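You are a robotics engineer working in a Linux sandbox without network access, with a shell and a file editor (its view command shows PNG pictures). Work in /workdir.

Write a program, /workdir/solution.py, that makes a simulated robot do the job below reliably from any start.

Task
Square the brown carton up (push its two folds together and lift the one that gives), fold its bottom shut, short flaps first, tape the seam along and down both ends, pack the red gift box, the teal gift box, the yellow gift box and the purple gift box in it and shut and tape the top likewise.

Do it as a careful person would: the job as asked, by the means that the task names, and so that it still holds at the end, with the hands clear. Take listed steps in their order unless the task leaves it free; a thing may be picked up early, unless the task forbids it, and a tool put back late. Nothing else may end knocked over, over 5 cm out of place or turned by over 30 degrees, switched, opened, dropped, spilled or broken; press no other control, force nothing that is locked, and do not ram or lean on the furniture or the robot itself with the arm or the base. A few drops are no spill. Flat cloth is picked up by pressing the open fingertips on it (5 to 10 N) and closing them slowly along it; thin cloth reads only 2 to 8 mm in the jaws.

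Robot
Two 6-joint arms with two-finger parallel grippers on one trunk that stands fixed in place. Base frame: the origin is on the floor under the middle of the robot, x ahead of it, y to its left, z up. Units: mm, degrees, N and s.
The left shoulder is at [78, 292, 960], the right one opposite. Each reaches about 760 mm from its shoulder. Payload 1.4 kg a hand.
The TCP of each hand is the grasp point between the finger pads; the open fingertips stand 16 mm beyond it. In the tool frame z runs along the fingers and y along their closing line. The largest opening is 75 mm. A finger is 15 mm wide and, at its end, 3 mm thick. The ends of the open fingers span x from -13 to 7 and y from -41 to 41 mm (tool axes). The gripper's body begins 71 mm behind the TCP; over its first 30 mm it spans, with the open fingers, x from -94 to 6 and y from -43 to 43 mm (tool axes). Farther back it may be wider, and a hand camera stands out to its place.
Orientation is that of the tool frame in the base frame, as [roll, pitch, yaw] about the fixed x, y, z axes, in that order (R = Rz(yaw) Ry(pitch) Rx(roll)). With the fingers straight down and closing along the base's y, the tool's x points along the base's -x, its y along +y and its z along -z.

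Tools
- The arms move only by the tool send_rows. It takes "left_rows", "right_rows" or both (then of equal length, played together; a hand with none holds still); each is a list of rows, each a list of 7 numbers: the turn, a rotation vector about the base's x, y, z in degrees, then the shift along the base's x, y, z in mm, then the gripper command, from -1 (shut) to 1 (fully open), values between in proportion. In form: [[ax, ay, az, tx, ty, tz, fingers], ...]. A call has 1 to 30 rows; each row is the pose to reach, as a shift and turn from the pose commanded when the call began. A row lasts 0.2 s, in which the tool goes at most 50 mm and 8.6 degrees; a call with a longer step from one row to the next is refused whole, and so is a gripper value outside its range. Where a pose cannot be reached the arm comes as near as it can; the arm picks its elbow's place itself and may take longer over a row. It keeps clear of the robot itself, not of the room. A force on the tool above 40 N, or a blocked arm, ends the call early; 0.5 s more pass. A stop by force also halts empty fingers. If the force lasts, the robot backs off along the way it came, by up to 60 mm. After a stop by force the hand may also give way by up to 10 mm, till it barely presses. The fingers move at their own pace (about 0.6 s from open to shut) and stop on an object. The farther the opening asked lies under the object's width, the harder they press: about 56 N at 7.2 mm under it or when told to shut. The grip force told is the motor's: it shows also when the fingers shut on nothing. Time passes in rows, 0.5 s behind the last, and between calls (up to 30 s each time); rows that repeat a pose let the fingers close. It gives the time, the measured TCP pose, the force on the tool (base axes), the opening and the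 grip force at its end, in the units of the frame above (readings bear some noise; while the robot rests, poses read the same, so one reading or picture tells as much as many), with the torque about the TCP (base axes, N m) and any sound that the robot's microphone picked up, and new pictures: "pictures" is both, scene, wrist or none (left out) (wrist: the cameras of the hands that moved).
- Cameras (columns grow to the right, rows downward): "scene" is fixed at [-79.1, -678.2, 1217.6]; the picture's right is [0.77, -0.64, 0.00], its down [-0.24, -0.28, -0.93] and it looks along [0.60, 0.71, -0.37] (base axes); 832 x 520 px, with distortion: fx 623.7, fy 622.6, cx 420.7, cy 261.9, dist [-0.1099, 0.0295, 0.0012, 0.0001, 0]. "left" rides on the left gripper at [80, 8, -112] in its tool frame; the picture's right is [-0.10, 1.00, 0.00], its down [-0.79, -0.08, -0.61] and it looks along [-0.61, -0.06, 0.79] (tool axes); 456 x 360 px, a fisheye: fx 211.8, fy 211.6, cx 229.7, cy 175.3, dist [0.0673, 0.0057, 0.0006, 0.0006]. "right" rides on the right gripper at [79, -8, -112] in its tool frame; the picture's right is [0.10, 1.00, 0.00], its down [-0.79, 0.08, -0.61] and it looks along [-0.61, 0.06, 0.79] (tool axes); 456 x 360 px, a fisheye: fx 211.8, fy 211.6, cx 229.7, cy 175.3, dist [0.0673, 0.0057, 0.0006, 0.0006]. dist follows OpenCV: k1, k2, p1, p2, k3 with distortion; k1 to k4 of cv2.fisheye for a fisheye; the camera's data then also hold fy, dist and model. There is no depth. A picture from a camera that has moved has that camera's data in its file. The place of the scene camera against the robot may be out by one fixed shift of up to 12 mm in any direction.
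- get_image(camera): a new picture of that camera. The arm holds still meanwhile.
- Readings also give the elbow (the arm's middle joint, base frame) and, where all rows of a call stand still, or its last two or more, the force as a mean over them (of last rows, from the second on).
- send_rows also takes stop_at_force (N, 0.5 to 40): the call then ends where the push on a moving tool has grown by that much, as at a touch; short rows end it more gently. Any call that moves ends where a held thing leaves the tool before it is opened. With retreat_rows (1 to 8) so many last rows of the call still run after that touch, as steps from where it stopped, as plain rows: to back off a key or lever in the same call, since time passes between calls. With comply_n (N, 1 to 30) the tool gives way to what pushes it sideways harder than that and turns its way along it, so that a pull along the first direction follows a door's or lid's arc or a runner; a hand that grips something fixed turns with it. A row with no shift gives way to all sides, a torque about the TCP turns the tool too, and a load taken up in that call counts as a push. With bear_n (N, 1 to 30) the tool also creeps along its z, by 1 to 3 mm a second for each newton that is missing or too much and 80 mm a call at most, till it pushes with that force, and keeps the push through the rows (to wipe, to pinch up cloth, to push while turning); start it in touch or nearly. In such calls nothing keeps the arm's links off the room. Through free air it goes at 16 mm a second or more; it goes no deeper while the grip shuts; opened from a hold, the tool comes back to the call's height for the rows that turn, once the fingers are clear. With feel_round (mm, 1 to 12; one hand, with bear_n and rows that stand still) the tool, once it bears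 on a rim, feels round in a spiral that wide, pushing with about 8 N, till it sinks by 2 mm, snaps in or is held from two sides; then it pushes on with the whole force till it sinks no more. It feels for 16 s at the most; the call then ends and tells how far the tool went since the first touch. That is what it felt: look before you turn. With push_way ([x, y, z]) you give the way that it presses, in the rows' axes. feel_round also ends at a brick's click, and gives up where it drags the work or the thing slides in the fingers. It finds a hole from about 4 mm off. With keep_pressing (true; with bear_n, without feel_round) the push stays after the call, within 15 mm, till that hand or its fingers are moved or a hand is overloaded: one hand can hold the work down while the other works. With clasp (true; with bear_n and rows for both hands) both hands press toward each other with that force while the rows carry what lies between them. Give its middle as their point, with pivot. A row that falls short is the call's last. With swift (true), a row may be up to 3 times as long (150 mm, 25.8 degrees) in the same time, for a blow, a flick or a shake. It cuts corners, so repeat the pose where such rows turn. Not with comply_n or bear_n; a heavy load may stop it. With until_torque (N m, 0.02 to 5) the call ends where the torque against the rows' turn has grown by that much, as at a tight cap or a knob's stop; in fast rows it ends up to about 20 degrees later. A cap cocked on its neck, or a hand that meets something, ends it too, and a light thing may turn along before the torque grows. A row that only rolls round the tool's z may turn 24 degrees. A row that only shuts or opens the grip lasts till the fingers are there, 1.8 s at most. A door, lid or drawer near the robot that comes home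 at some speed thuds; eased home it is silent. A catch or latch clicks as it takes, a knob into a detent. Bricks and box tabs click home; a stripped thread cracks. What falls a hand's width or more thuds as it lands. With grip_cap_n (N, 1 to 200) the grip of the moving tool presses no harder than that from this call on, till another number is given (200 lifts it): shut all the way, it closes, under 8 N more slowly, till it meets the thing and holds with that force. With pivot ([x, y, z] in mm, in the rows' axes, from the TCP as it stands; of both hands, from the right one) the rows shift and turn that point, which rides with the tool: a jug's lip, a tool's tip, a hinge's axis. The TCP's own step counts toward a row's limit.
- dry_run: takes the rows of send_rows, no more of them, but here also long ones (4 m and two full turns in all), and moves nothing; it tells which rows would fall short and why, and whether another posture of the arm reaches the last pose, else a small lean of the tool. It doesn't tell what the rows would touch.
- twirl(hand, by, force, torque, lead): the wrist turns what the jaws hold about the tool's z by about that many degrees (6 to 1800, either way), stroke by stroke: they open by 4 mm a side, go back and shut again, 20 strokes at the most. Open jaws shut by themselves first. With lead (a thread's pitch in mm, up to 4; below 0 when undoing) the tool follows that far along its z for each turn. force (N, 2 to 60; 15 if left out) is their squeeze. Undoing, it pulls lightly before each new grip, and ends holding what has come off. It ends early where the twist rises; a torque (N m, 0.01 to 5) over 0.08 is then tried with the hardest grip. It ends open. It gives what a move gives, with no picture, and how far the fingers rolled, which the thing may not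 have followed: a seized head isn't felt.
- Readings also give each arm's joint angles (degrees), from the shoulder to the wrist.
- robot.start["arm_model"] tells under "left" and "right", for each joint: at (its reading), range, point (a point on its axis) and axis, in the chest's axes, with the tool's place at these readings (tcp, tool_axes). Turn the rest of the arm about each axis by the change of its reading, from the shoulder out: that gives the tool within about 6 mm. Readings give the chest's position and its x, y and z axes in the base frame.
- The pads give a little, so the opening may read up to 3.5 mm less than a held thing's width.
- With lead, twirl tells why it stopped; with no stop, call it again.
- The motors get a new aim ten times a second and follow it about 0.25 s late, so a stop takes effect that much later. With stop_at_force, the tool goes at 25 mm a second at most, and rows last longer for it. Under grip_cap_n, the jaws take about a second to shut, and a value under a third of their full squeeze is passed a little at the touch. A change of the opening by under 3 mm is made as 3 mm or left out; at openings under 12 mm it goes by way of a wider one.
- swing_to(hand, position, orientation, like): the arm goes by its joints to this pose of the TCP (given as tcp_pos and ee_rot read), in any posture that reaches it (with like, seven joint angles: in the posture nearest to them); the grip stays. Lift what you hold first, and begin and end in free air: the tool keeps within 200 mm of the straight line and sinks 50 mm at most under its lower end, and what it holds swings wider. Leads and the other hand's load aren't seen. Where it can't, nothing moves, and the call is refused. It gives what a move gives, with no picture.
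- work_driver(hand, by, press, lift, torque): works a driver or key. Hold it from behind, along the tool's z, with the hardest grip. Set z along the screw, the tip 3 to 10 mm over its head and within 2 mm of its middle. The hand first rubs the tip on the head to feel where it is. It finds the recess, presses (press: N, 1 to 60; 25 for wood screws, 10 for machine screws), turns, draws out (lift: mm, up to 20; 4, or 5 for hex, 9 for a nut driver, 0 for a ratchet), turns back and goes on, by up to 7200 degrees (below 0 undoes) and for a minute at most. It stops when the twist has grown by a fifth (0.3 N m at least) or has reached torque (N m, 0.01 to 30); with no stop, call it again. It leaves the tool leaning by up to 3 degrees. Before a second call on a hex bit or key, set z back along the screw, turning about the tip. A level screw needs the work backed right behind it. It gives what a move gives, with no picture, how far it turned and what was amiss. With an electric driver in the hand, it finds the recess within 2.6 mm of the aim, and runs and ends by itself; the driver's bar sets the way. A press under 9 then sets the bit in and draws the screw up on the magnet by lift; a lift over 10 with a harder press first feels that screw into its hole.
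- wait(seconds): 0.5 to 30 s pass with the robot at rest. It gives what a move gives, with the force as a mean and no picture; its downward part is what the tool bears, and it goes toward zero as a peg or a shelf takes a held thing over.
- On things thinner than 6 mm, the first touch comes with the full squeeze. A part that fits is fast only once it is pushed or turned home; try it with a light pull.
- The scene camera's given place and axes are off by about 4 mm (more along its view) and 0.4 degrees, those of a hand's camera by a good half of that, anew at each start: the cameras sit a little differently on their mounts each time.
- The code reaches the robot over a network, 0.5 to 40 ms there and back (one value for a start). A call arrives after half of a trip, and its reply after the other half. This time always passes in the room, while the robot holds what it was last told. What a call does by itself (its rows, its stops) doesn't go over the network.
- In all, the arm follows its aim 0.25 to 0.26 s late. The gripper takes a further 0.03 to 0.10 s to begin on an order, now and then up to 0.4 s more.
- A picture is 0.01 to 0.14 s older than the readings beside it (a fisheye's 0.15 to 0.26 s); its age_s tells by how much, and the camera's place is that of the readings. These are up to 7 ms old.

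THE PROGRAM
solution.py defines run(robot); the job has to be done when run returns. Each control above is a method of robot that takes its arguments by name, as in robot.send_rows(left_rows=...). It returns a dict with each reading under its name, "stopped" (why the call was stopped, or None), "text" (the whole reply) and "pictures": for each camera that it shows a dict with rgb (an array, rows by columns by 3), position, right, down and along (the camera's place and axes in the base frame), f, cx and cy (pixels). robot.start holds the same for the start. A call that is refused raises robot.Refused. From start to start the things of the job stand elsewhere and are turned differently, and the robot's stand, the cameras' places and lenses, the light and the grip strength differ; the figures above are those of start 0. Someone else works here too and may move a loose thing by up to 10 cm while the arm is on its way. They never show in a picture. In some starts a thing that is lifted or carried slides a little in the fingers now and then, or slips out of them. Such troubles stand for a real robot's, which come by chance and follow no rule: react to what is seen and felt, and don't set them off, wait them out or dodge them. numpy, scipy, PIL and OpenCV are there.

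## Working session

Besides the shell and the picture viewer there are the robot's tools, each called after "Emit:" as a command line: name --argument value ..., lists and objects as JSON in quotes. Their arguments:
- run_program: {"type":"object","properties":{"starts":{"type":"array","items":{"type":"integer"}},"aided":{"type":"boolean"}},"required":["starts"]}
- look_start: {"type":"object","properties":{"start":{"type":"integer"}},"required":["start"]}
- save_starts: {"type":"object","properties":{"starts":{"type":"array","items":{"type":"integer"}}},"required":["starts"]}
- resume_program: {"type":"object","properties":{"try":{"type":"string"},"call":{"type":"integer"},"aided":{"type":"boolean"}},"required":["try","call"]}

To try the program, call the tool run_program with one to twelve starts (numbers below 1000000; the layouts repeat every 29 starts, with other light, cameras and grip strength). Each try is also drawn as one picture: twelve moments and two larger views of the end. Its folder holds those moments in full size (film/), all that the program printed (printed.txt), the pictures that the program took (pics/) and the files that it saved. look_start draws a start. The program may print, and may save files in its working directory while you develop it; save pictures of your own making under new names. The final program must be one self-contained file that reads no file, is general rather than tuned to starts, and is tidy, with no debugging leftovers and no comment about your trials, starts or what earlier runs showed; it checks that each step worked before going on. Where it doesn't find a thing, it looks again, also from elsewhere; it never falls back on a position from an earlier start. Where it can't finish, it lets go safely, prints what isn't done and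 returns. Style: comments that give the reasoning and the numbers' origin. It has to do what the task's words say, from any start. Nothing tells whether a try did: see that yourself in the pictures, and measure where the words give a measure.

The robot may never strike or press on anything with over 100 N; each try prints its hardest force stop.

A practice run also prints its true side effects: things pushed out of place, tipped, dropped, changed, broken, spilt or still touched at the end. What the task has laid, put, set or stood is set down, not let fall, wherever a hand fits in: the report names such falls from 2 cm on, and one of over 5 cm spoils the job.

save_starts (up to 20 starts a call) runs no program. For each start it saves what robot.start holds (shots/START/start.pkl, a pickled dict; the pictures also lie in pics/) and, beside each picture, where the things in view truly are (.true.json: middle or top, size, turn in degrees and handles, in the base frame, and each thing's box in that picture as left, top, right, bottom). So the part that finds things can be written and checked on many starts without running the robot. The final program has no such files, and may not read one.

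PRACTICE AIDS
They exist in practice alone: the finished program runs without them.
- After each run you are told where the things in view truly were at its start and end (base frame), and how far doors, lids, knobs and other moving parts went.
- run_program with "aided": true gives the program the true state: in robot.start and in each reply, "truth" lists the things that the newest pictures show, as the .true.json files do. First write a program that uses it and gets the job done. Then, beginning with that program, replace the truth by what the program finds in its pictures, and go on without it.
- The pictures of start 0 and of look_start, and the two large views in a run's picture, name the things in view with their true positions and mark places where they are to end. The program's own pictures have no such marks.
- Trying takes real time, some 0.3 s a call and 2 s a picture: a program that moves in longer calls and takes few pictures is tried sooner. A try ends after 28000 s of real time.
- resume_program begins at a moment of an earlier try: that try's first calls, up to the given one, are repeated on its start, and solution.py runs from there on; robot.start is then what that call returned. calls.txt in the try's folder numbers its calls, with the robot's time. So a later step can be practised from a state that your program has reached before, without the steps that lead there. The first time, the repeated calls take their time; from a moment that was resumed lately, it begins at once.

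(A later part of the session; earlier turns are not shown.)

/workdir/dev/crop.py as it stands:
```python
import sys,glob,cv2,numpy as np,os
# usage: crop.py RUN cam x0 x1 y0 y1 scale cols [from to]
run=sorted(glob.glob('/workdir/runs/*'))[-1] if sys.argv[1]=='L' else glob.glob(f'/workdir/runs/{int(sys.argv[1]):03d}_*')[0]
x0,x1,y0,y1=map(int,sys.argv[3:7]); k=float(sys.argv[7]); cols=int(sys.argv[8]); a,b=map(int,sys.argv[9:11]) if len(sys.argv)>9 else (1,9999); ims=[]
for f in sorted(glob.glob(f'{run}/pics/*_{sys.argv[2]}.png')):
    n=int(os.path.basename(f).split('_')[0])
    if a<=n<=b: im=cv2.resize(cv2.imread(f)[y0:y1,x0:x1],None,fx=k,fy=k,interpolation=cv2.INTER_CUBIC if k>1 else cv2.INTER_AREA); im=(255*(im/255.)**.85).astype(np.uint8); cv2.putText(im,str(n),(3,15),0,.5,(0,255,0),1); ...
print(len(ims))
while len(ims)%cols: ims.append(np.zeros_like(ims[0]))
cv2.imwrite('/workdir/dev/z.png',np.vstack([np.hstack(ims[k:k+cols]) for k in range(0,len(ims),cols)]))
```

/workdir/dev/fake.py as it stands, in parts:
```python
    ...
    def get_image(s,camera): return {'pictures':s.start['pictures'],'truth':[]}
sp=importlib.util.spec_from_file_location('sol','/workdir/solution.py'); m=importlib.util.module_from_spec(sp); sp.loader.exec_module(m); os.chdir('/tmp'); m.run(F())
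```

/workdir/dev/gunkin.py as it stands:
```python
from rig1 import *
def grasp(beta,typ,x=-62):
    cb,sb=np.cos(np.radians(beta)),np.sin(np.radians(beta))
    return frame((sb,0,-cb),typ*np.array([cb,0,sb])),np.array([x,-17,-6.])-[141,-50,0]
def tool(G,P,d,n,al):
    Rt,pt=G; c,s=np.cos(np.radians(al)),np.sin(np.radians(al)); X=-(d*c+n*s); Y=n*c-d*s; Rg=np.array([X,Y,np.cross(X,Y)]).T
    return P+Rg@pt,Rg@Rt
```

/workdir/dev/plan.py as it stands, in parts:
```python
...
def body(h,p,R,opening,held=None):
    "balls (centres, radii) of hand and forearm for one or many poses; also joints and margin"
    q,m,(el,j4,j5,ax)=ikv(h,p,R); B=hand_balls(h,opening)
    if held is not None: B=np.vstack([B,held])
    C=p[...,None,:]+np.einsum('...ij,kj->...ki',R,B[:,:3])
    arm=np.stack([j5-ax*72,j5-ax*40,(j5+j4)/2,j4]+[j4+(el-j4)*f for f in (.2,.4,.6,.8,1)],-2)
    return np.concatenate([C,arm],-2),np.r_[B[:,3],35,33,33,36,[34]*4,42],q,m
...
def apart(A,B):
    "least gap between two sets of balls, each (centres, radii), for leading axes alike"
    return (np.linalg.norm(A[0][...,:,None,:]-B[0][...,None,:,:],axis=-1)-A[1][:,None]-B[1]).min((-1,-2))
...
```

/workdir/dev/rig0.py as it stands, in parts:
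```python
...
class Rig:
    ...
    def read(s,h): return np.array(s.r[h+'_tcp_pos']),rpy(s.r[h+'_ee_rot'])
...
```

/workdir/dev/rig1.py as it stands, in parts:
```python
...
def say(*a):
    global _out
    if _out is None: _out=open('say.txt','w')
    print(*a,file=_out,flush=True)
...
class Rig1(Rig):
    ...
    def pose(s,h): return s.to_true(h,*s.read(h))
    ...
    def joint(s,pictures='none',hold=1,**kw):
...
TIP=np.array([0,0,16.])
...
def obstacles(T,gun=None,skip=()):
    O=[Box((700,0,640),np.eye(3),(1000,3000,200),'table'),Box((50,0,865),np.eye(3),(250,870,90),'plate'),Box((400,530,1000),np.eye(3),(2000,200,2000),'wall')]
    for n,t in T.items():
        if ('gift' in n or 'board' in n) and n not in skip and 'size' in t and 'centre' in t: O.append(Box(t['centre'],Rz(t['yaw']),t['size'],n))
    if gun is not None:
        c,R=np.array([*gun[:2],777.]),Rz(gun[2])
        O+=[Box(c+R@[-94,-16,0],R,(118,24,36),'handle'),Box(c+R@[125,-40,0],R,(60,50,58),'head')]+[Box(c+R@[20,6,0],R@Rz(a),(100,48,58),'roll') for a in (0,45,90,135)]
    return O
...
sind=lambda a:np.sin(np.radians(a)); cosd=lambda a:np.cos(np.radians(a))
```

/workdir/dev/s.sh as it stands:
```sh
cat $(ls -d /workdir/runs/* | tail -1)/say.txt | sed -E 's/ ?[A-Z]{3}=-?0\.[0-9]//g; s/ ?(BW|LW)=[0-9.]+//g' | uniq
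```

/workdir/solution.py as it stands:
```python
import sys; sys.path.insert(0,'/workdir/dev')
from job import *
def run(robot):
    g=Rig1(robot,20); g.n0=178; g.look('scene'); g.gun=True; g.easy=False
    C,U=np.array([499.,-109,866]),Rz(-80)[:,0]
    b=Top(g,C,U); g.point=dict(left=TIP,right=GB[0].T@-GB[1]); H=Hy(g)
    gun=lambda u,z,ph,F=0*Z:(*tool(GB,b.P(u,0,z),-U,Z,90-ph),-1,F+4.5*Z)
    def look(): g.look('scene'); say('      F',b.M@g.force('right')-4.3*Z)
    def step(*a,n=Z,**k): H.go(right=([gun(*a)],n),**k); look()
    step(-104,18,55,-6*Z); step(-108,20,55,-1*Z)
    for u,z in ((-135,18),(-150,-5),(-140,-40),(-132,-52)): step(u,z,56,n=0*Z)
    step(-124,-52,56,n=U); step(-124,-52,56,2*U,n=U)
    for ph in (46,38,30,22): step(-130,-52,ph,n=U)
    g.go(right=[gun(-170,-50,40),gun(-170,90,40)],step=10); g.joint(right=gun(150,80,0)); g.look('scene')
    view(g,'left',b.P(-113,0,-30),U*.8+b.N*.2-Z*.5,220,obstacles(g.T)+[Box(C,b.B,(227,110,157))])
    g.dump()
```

```bash
cd /workdir; sh dev/s.sh | sed 's/.*G\[.*RW/RW/' | tail -42; python3 dev/crop.py L scene 240 540 100 350 1.0 5; python3 - <<'E'
import cv2,glob,numpy as np
a=cv2.imread('/workdir/dev/z.png'); f=sorted(glob.glob(sorted(glob.glob('/workdir/runs/*'))[-1]+'/pics/*_left.png'))[-1]; b=cv2.imread(f); b=cv2.resize(b,None,fx=.69,fy=.69); a[-b.shape[0]:,-300:]=b[:,:300]; cv2.imwrite('/workdir/dev/z.png',a)
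E
```

```text
state restored
    BBF=90.4 FBF=90.2 LBF=93.2 RBF=90.7 RW=90.6 [ 424 -124  866]y-80.0t90
180 360.2 r(-93,-5,22) F(1,3,2) o22  
RW=90.6 [ 424 -124  866]y-80.0t90
      F [-3.55 -2.62 -1.07]
182 361.9 r(-102,-2,29) F(1,4,4) o22  
RW=90.6 [ 424 -124  866]y-80.0t90
      F [-2.64 -1.89  1.85]
184 363.9 r(-131,-1,35) F(3,7,6) o22  
    BBF=90.4 FBF=90.2 G[ 457  124 1052]y-81.0t87 LBF=93.2 RBF=90.7 [ 424 -124  866]y-80.0t90
      F [-3.72 -2.34  2.53]
5Traceback (most recent call last):
  File "<stdin>", line 2, in <module>
IndexError: list index out of range
```

View /workdir/dev/z.png

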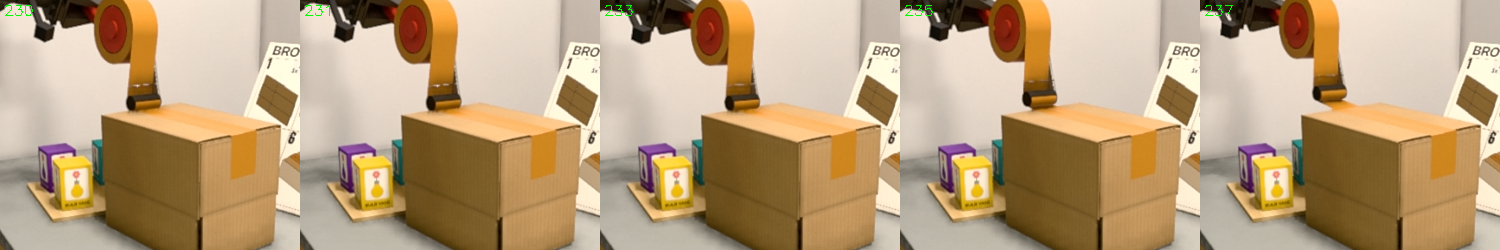

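```bash
cd /workdir; python3 - <<'E'
s=open('solution.py').read()
s=s.replace("    step(-104,18,55,-6*Z)","    g.joint(left=([190,345,1000],DOWN,-1)); say(apart(body('left',*g.pose('left'),0)[:2],body('right',*gun(-150,-5,56)[:2],20)[:2]))\n    step(-104,18,55,-6*Z)").replace("[gun(-170,-50,40),gun(-170,90,40)]","[gun(-160,-50,40),gun(-150,50,40),gun(-50,60,20)]").replace("gun(150,80,0)","gun(170,60,0)")
open('solution.py','w').write(s)
E
OMP_NUM_THREADS=1 python3 dev/fake.py | cut -c1-200 | grep -v '^ *$' | grep -v ' F \[' | sed -n '1,3p;$p'
```

```text
180 0.0 l(-501,-225,71) F(0,1,0) o0  
58.30513354938826
182 0.0 r(-109,1,9) F(-1,1,0) o0  
210 0.0 l(-150,-11,106) F(0,1,0) o0  
```

Emit:
resume_program --try "052_start20" --call 178 --aided true

```text
start 20: the program ran to its end; ended at 397 s after 31 calls; force stops 0; side effects: tape gun is still touched; picture: runs/054_start20/film.png
truly, at the start (base frame, mm): red gift box middle [485.0, 70.0, 786.0], turned 89.0 degrees; brown carton inside top [358.0, -156.0, 818.0], turned -84.0 degrees; teal gift box middle [492.0, 170.0, 786.0], turned 82.0 degrees; yellow gift box middle [385.0, 77.0, 786.0], turned 84.0 degrees; purple gift box middle [393.0, 177.0, 786.0], turned 91.0 degrees; brown carton left bottom flap middle [314.0, -126.0, 748.0], turned to 0.0 degrees (shut 90.0, open 0.0); brown carton front bottom flap middle [314.0, -161.0, 742.0], turned to 0.0 degrees (shut 90.0, open 0.0); brown carton left wall middle [399.0, -117.0, 748.0], turned to 2.0 degrees (shut 90.0, open 0.0); brown carton back bottom flap middle [331.0, -310.0, 751.0], turned to 0.0 degrees (shut 90.0, open 0.0); brown carton back wall middle [419.0, -301.0, 751.0], turned to 178.0 degrees (shut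 90.0, open 0.0); brown carton right bottom flap middle [338.0, -345.0, 744.0], turned to -0.0 degrees (shut 90.0, open 0.0); brown carton left top flap middle [483.0, -107.0, 748.0], turned to 0.0 degrees (shut 90.0, open 0.0); brown carton front top flap middle [491.0, -142.0, 742.0], turned to 0.0 degrees (shut 90.0, open 0.0); brown carton right wall middle [423.0, -336.0, 744.0], turned to 2.0 degrees (shut 90.0, open 0.0); gift board middle [439.0, 123.0, 744.0], turned 86.0 degrees; brown carton back top flap middle [507.0, -291.0, 751.0], turned to 0.0 degrees (shut 90.0, open 0.0)
truly, at the end (base frame, mm): brown carton middle [425.0, -133.0, 866.0], turned -80.0 degrees; red gift box middle [484.0, 79.0, 786.0], turned 95.0 degrees; brown carton inside top [501.0, -119.0, 911.0], turned -80.0 degrees; teal gift box middle [492.0, 170.0, 786.0], turned 82.0 degrees; yellow gift box middle [385.0, 77.0, 786.0], turned 84.0 degrees; purple gift box middle [393.0, 177.0, 786.0], turned 91.0 degrees; red tape gun middle [543.0, -319.0, 1118.0], turned 116.0 degrees; brown carton left bottom flap middle [488.0, -46.0, 911.0], turned to 93.1 degrees (shut 90.0, open 0.0); brown carton left wall middle [481.0, -8.0, 866.0], turned to 90.6 degrees (shut 90.0, open 0.0); brown carton front bottom flap middle [463.0, -126.0, 917.0], turned to 90.2 degrees (shut 90.0, open 0.0); brown carton back bottom flap middle [539.0, -111.0, 917.0], turned to 90.4 degrees (shut 90.0, open 0.0); brown carton back wall middle [576.0, -104.0, 866.0], turned to 89.4 degrees (shut 90.0, open 0.0); brown carton left top flap middle [481.0, -8.0, 782.0], turned to 0.0 degrees (shut 90.0, open 0.0); brown carton right bottom flap middle [513.0, -191.0, 913.0], turned to 90.7 degrees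 (shut 90.0, open 0.0); gift board middle [439.0, 123.0, 744.0], turned 86.0 degrees; brown carton right wall middle [521.0, -228.0, 866.0], turned to 90.6 degrees (shut 90.0, open 0.0)
truly, parts that move: brown carton left bottom flap turns from 90 (shut) to 0 (open) degrees: 0 at the start, 0 to 93.2 on the way, 93.1 at the end; brown carton front bottom flap turns from 90 (shut) to 0 (open) degrees: 0 at the start, 0 to 90.2 on the way, 90.2 at the end; brown carton left wall turns from 90 (shut) to 0 (open) degrees: 2 at the start, 2 to 90.6 on the way, 90.6 at the end; brown carton back bottom flap turns from 90 (shut) to 0 (open) degrees: 0 at the start, 0 to 90.4 on the way, 90.4 at the end; brown carton back wall turns from 90 (shut) to 0 (open) degrees: 178 at the start, 89.4 to 178 on the way, 89.4 at the end; brown carton right bottom flap turns from 90 (shut) to 0 (open) degrees: -0 at the start, -0 to 90.7 on the way, 90.7 at the end; brown carton left top flap turns from 90 (shut) to 0 (open) degrees: 0 at the start, 0 to 0 on the way, 0 at the end; brown carton front top flap turns from 90 (shut) to 0 (open) degrees: 0 at the start, 0 to 0.4 on the way, 0.4 at the end
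```

```bash
cd /workdir; sh dev/s.sh | sed 's/.*RBF=90.7//' | tail -42; python3 dev/crop.py L scene 240 540 100 350 1.0 5; python3 - <<'E'
import cv2,glob,numpy as np
a=cv2.imread('/workdir/dev/z.png'); f=sorted(glob.glob(sorted(glob.glob('/workdir/runs/*'))[-1]+'/pics/*_left.png'))[-1]; b=cv2.imread(f); b=cv2.resize(b,None,fx=.65,fy=.65); a[-b.shape[0]:,-b.shape[1]:]=b; cv2.imwrite('/workdir/dev/z.png',a)
E
```

```text
180 361.4 l(-497,-221,77) F(2,0,1) o0  
53.231367359721446
181 362.3 r(-93,-5,22) F(1,4,0) o22  
 [ 424 -124  866]y-80.0t90
      F [-3.55 -2.62 -1.07]
183 364.0 r(-102,-2,30) F(0,-1,4) o22  
 [ 424 -124  866]y-80.0t90
      F [-3.27 -2.38  2.4 ]
185 366.0 r(-132,0,35) F(-4,-9,2) o22  
 [ 424 -124  866]y-80.0t90
      F [-3.61 -2.54  2.7 ]
187 368.1 r(-146,0,1) F(1,3,4) o22  
 [ 424 -124  866]y-80.0t90
      F [-3.81 -2.96  2.28]
189 370.2 r(-141,-2,-43) F(-1,-2,4) o22  
    BBF=90.4 FBF=90.2 G[453 135 972]y-81.0t87 LBF=93.2 [ 424 -124  866]y-80.0t90
      F [-3.61 -2.27  2.3 ]
191 371.6 r(-132,-2,-56) F(-2,-2,4) o22  
    BBF=90.4 FBF=90.2 G[454 126 959]y-81.0t87 LBF=93.2 [ 424 -124  866]y-80.0t90
      F [-3.14 -1.86  2.07]
193 372.7 r(-125,-2,-52) F(-3,-8,4) o22  
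    BBF=90.4 FBF=90.2 G[456 119 963]y-81.0t87 LBF=93.2 [ 424 -124  866]y-80.0t90
      F [-2.98 -1.53  2.12]
195 374.0 r(-109,-5,-44) F(2,1,5) o22  
 [ 425 -133  866]y-80.0t90
      F [-3.18 -2.43  1.78]
197 375.8 r(-132,7,-59) F(-3,-7,4) o22  
 [ 425 -133  866]y-80.0t90
      F [-1.46 -1.06  1.12]
199 377.7 r(-134,5,-57) F(-1,-4,4) o22  
 [ 425 -133  866]y-80.0t90
      F [-0.56 -0.89  0.49]
201 379.4 r(-136,3,-55) F(-1,-2,4) o22  
 [ 425 -133  866]y-80.0t90
      F [ 0.12  0.22 -0.06]
203 381.2 r(-139,2,-53) F(-2,-3,4) o22  
 [ 425 -133  866]y-80.0t90
      F [ 0.33  0.01 -0.53]
206 389.4 r(-44,2,65) F(-2,-2,2) o22  
207 392.7 r(164,7,66) F(-2,0,5) o22  ['heard: snap']
 RW=90.6 [ 425 -133  866]y-80.0t90
209 397.3 l(-152,-9,112) F(1,-1,0) o0  
15
```

View /workdir/dev/z.png

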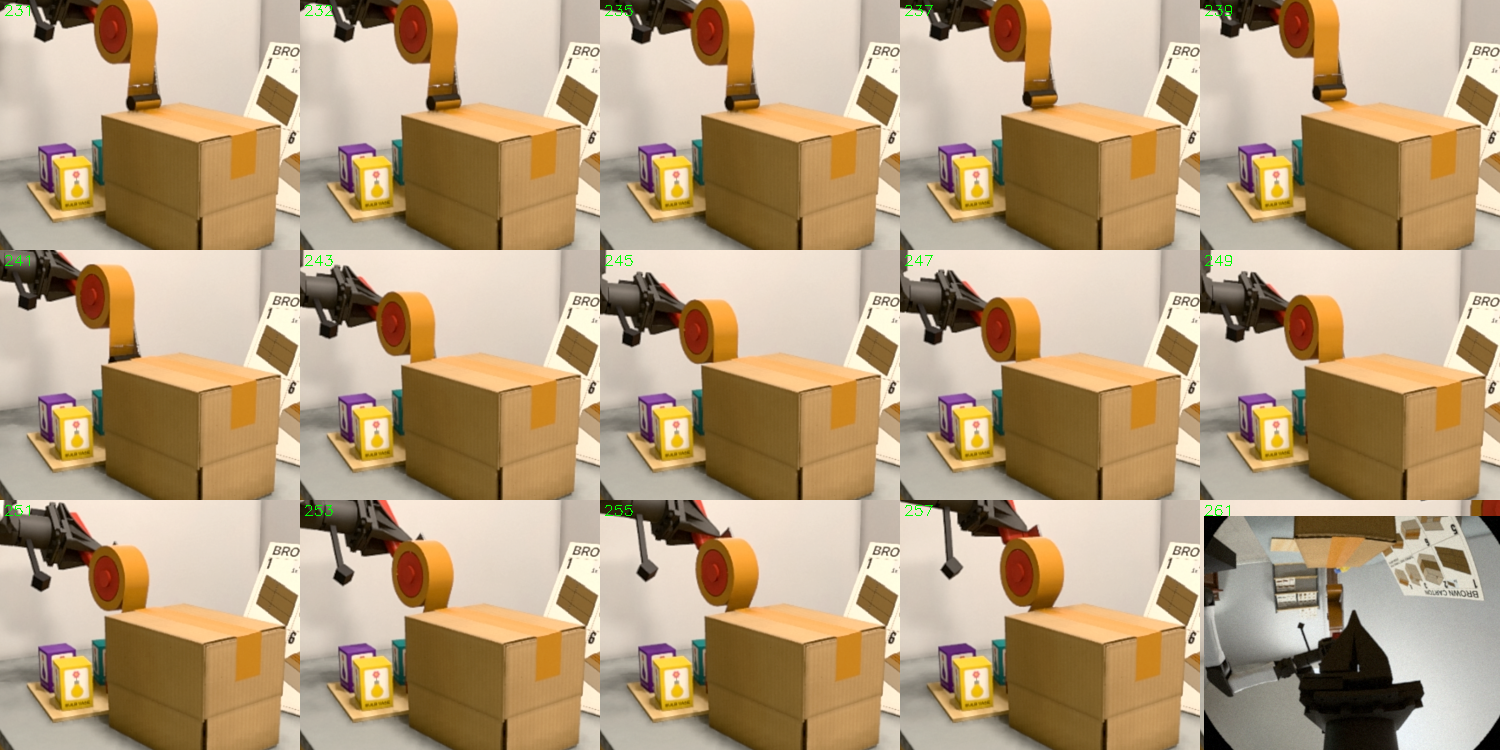

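```bash
cd /workdir; python3 - <<'E'
import cv2,glob,numpy as np
d=sorted(glob.glob('/workdir/runs/*'))[-1]; f=sorted(glob.glob(d+'/pics/*_left.png'))[-1]; b=cv2.imread(f)[0:140,110:330][::-1,::-1]; b=cv2.resize(b,None,fx=3.5,fy=3.5,interpolation=cv2.INTER_CUBIC)
a=cv2.resize(cv2.imread(sorted(glob.glob(d+'/pics/*_scene.png'))[-1])[120:260,320:540],None,fx=3.5,fy=3.5,interpolation=cv2.INTER_CUBIC); cv2.imwrite('/workdir/dev/z.png',np.hstack([a,b]))
E
ls runs/054_start20/film
```

```text
00_359s.png
01_359s.png
02_362s.png
03_364s.png
04_368s.png
05_370s.png
06_373s.png
07_374s.png
08_378s.png
09_379s.png
10_393s.png
11_397s.png
```

View /workdir/dev/z.png

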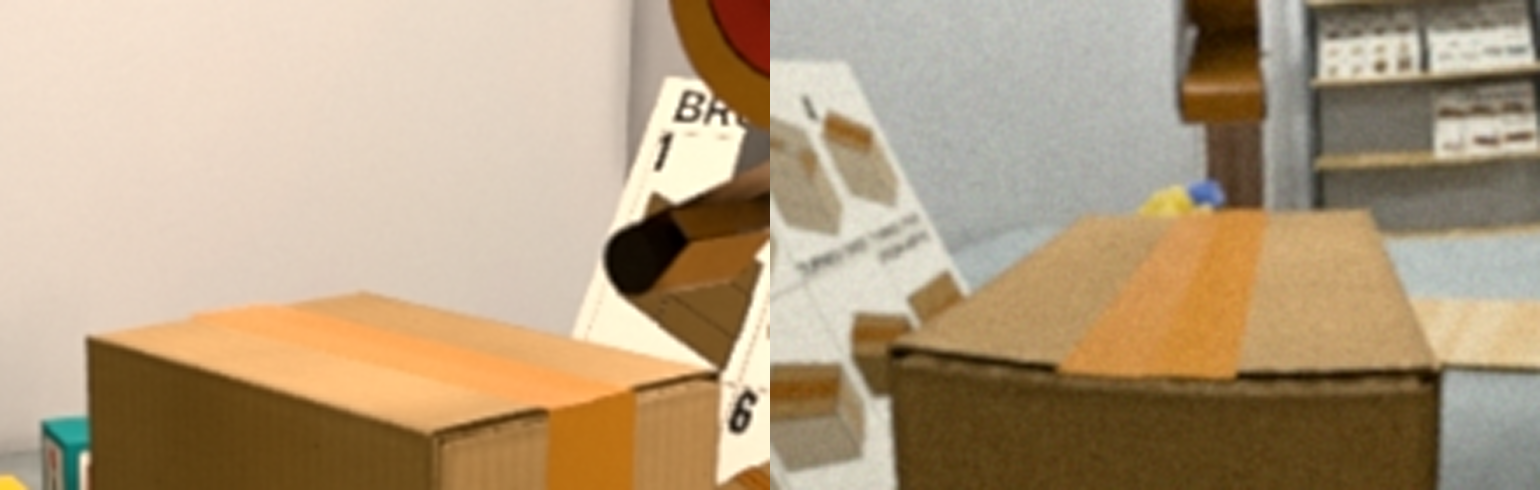

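View /workdir/runs/054_start20/film.png

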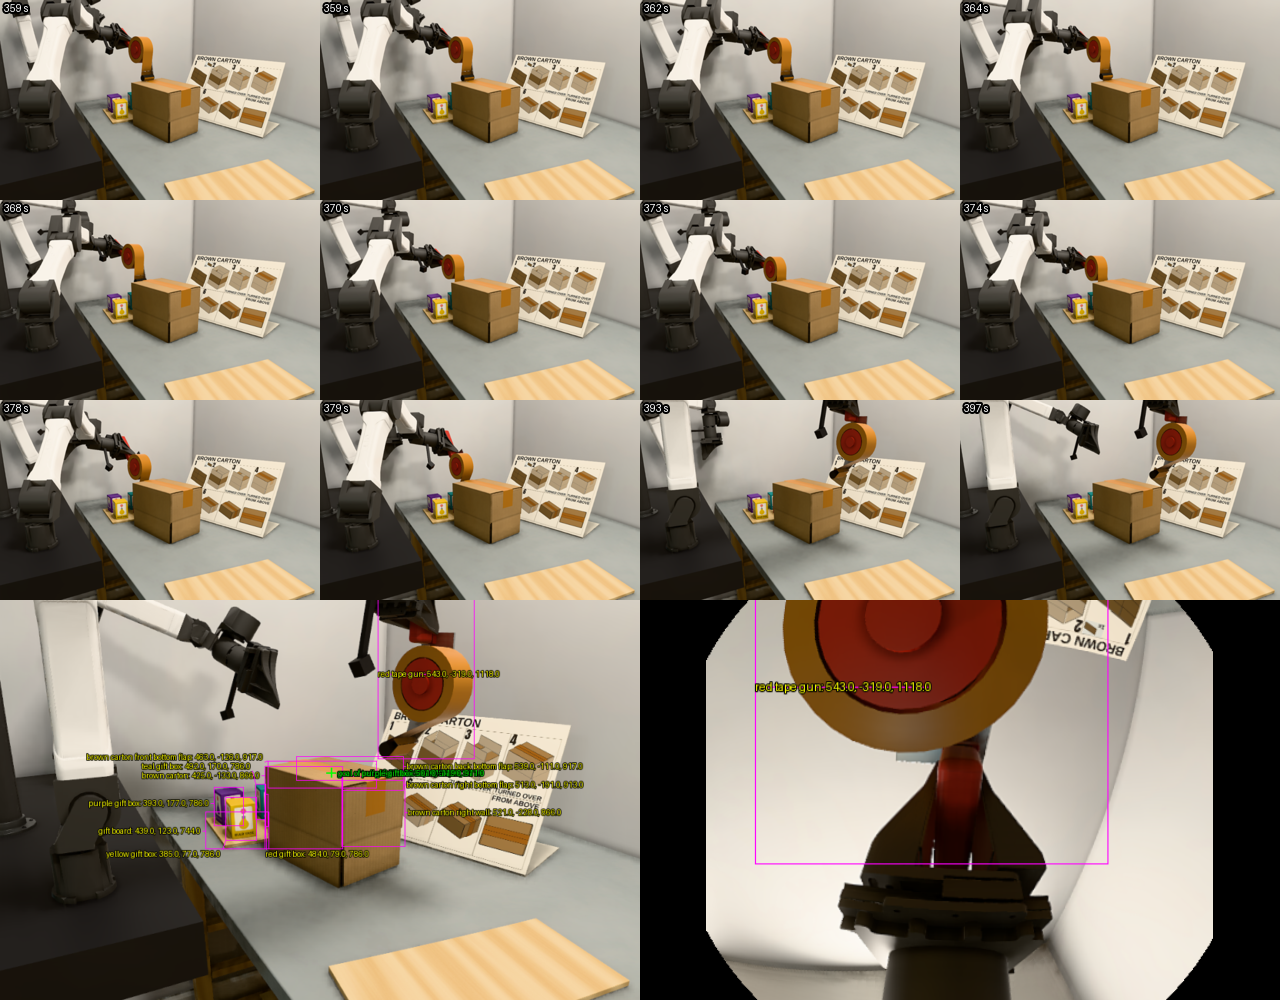

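```bash
cd /workdir
cat > dev/gs2.py <<'E'
from gunkin import *
O=obstacles({})
K=[(-126,-55,-3),(-126,0,-3),(-110,13,2),(-50,13,5),(0,13,25),(105,13,52),(126,0,52),(126,-55,52),(130,-60,28)]
GUN=np.array([(x,-17,0,20) for x in (-140,-110,-80,-50)]+[(36.5+28*cosd(a),7.5+28*sind(a),0,36) for a in range(0,360,60)]+[(135,-42,z,20) for z in (-15,15)],float)
def held(G): return np.c_[(GUN[:,:3]-[141,-50,0]-G[1])@G[0],GUN[:,3]]
def right(G,c,az,H):
    d=Rz(az)[:,0]; W=[tool(G,np.array([*c,H+z])+d*t,d,Z,90-ph) for t,z,ph in K]
    C,r,q,m=body('right',np.array([w[0] for w in W]),np.array([w[1] for w in W]),20,held(G)); return m.min(),(C[5:][:,r>=8].reshape(-1,3),np.tile(r[r>=8],4))
def left(c,az,H,other):
    d=Rz(az)[:,0]; N=np.cross(d,Z); best=(-99,); G0=GRID[(GRID[:,2,2]<-.55)][::5]
    for t in (40,-20,-80):
      for n in (-45,45):
        p=np.array([*c,H])+d*t+N*n; m=ikv('left',p-G0@TIP,G0)[1]; G=G0[m>8]
        if not len(G): continue
        G=G[::max(1,len(G)//60)]; C,r,_,_=body('left',p-G@TIP,G,0); k=r>=11; cl=np.minimum(apart((C[:,k],r[k]),other),(C[:,k,2]-r[k]-H).min(1)*3); i=cl.argmax()
        if cl[i]>best[0]: best=(cl[i],t,n,G[i])
    return best
if __name__=='__main__':
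  for beta in (12,28):
    G=grasp(beta,1,-47); print('beta',beta)
    for cy in (-70,-150,-220):
      for cx in (450,520,590):
        row=[]
        for az in range(80,171,15):
            a=[right(G,(cx,cy),az,H) for H in (921,845)]; m=min(x[0] for x in a)
            row.append(f'{az}:{m:.0f}'+('['+','.join(f'{left((cx,cy),az,H,x[1])[0]:.0f}' for H,x in zip((921,845),a))+']' if m>2 else ''))
        print('  ',cx,cy,*row)
E
cd dev; time OMP_NUM_THREADS=1 python3 gs2.py
```

```text
beta 12
   450 -70 80:-41 95:-0 110:26[-33,-15] 125:36[-14,14] 140:26[22,39] 155:13[65,71] 170:-9
   520 -70 80:-51 95:-12 110:28[-33,-10] 125:40[-27,-9] 140:20[19,22] 155:-9 170:-40
   590 -70 80:-68 95:-28 110:13[-33,-23] 125:17[-35,-30] 140:-11 155:-40 170:-72
   450 -150 80:-3 95:20[-34,-19] 110:29[-31,-23] 125:29[-1,15] 140:16[32,36] 155:-4 170:-22
   520 -150 80:-18 95:21[-35,-26] 110:37[-36,-30] 125:30[-13,-12] 140:15[19,12] 155:-14 170:-52
   590 -150 80:-37 95:3[-35,-36] 110:40[-36,-40] 125:14[-36,-35] 140:-15 155:-45 170:-83
   450 -220 80:16[-1,11] 95:24[-27,-29] 110:33[-31,-28] 125:18[0,14] 140:1 155:-13 170:-45
   520 -220 80:9[-27,-11] 95:31[-32,-30] 110:35[-39,-36] 125:22[-32,-12] 140:6[6,14] 155:-27 170:-72
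   590 -220 80:-12 95:28[-34,-31] 110:33[-41,-40] 125:6[-35,-35] 140:-23 155:-55 170:-101
beta 28
   450 -70 80:-100 95:-53 110:-4 125:27[-20,14] 140:17[22,39] 155:-10 170:-38
   520 -70 80:-108 95:-57 110:-9 125:15[-35,-22] 140:-11 155:-39 170:-68
   590 -70 80:-119 95:-68 110:-20 125:-13 140:-40 155:-69 170:-99
   450 -150 80:-61 95:-14 110:22[-16,-37] 125:29[-1,15] 140:12[32,36] 155:-15 170:-43
   520 -150 80:-70 95:-20 110:26[-11,-36] 125:11[-13,-12] 140:-16 155:-44 170:-73
   590 -150 80:-83 95:-34 110:9[-12,-22] 125:-17 140:-44 155:-74 170:-104
   450 -220 80:-27 95:19[7,16] 110:25[-14,-34] 125:27[0,14] 140:1 155:-27 170:-53
   520 -220 80:-38 95:10[-9,1] 110:28[-23,-30] 125:2[-32,-12] 140:-25 155:-54 170:-82
   590 -220 80:-54 95:-6 110:2[-11,-22] 125:-24 140:-53 155:-82 170:-112
real	0m17.740s
user	0m15.810s
sys	0m1.783s
```

```bash
cd /workdir; ls dev; wc -l dev/*.py solution.py
```

```text
__pycache__
base.py
cal_13.pkl
cal_20.pkl
calfit.py
calfit2.py
crop.py
fake.py
gs.py
gs2.py
gunkin.py
job.py
kin.py
layouts.py
m0.png
m1.png
m2.png
mont.py
ov.py
overlay.py
plan.py
prof.py
rig0.py
rig1.py
s.sh
states
t1.py
truecam.py
z.png
   52 dev/base.py
   62 dev/calfit.py
   22 dev/calfit2.py
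   10 dev/crop.py
   20 dev/fake.py
   15 dev/gs.py
   27 dev/gs2.py
    7 dev/gunkin.py
  174 dev/job.py
   31 dev/kin.py
    6 dev/layouts.py
   14 dev/mont.py
   11 dev/ov.py
   15 dev/overlay.py
   87 dev/plan.py
   16 dev/prof.py
   41 dev/rig0.py
  155 dev/rig1.py
    9 dev/t1.py
   13 dev/truecam.py
   17 solution.py
  804 total
```

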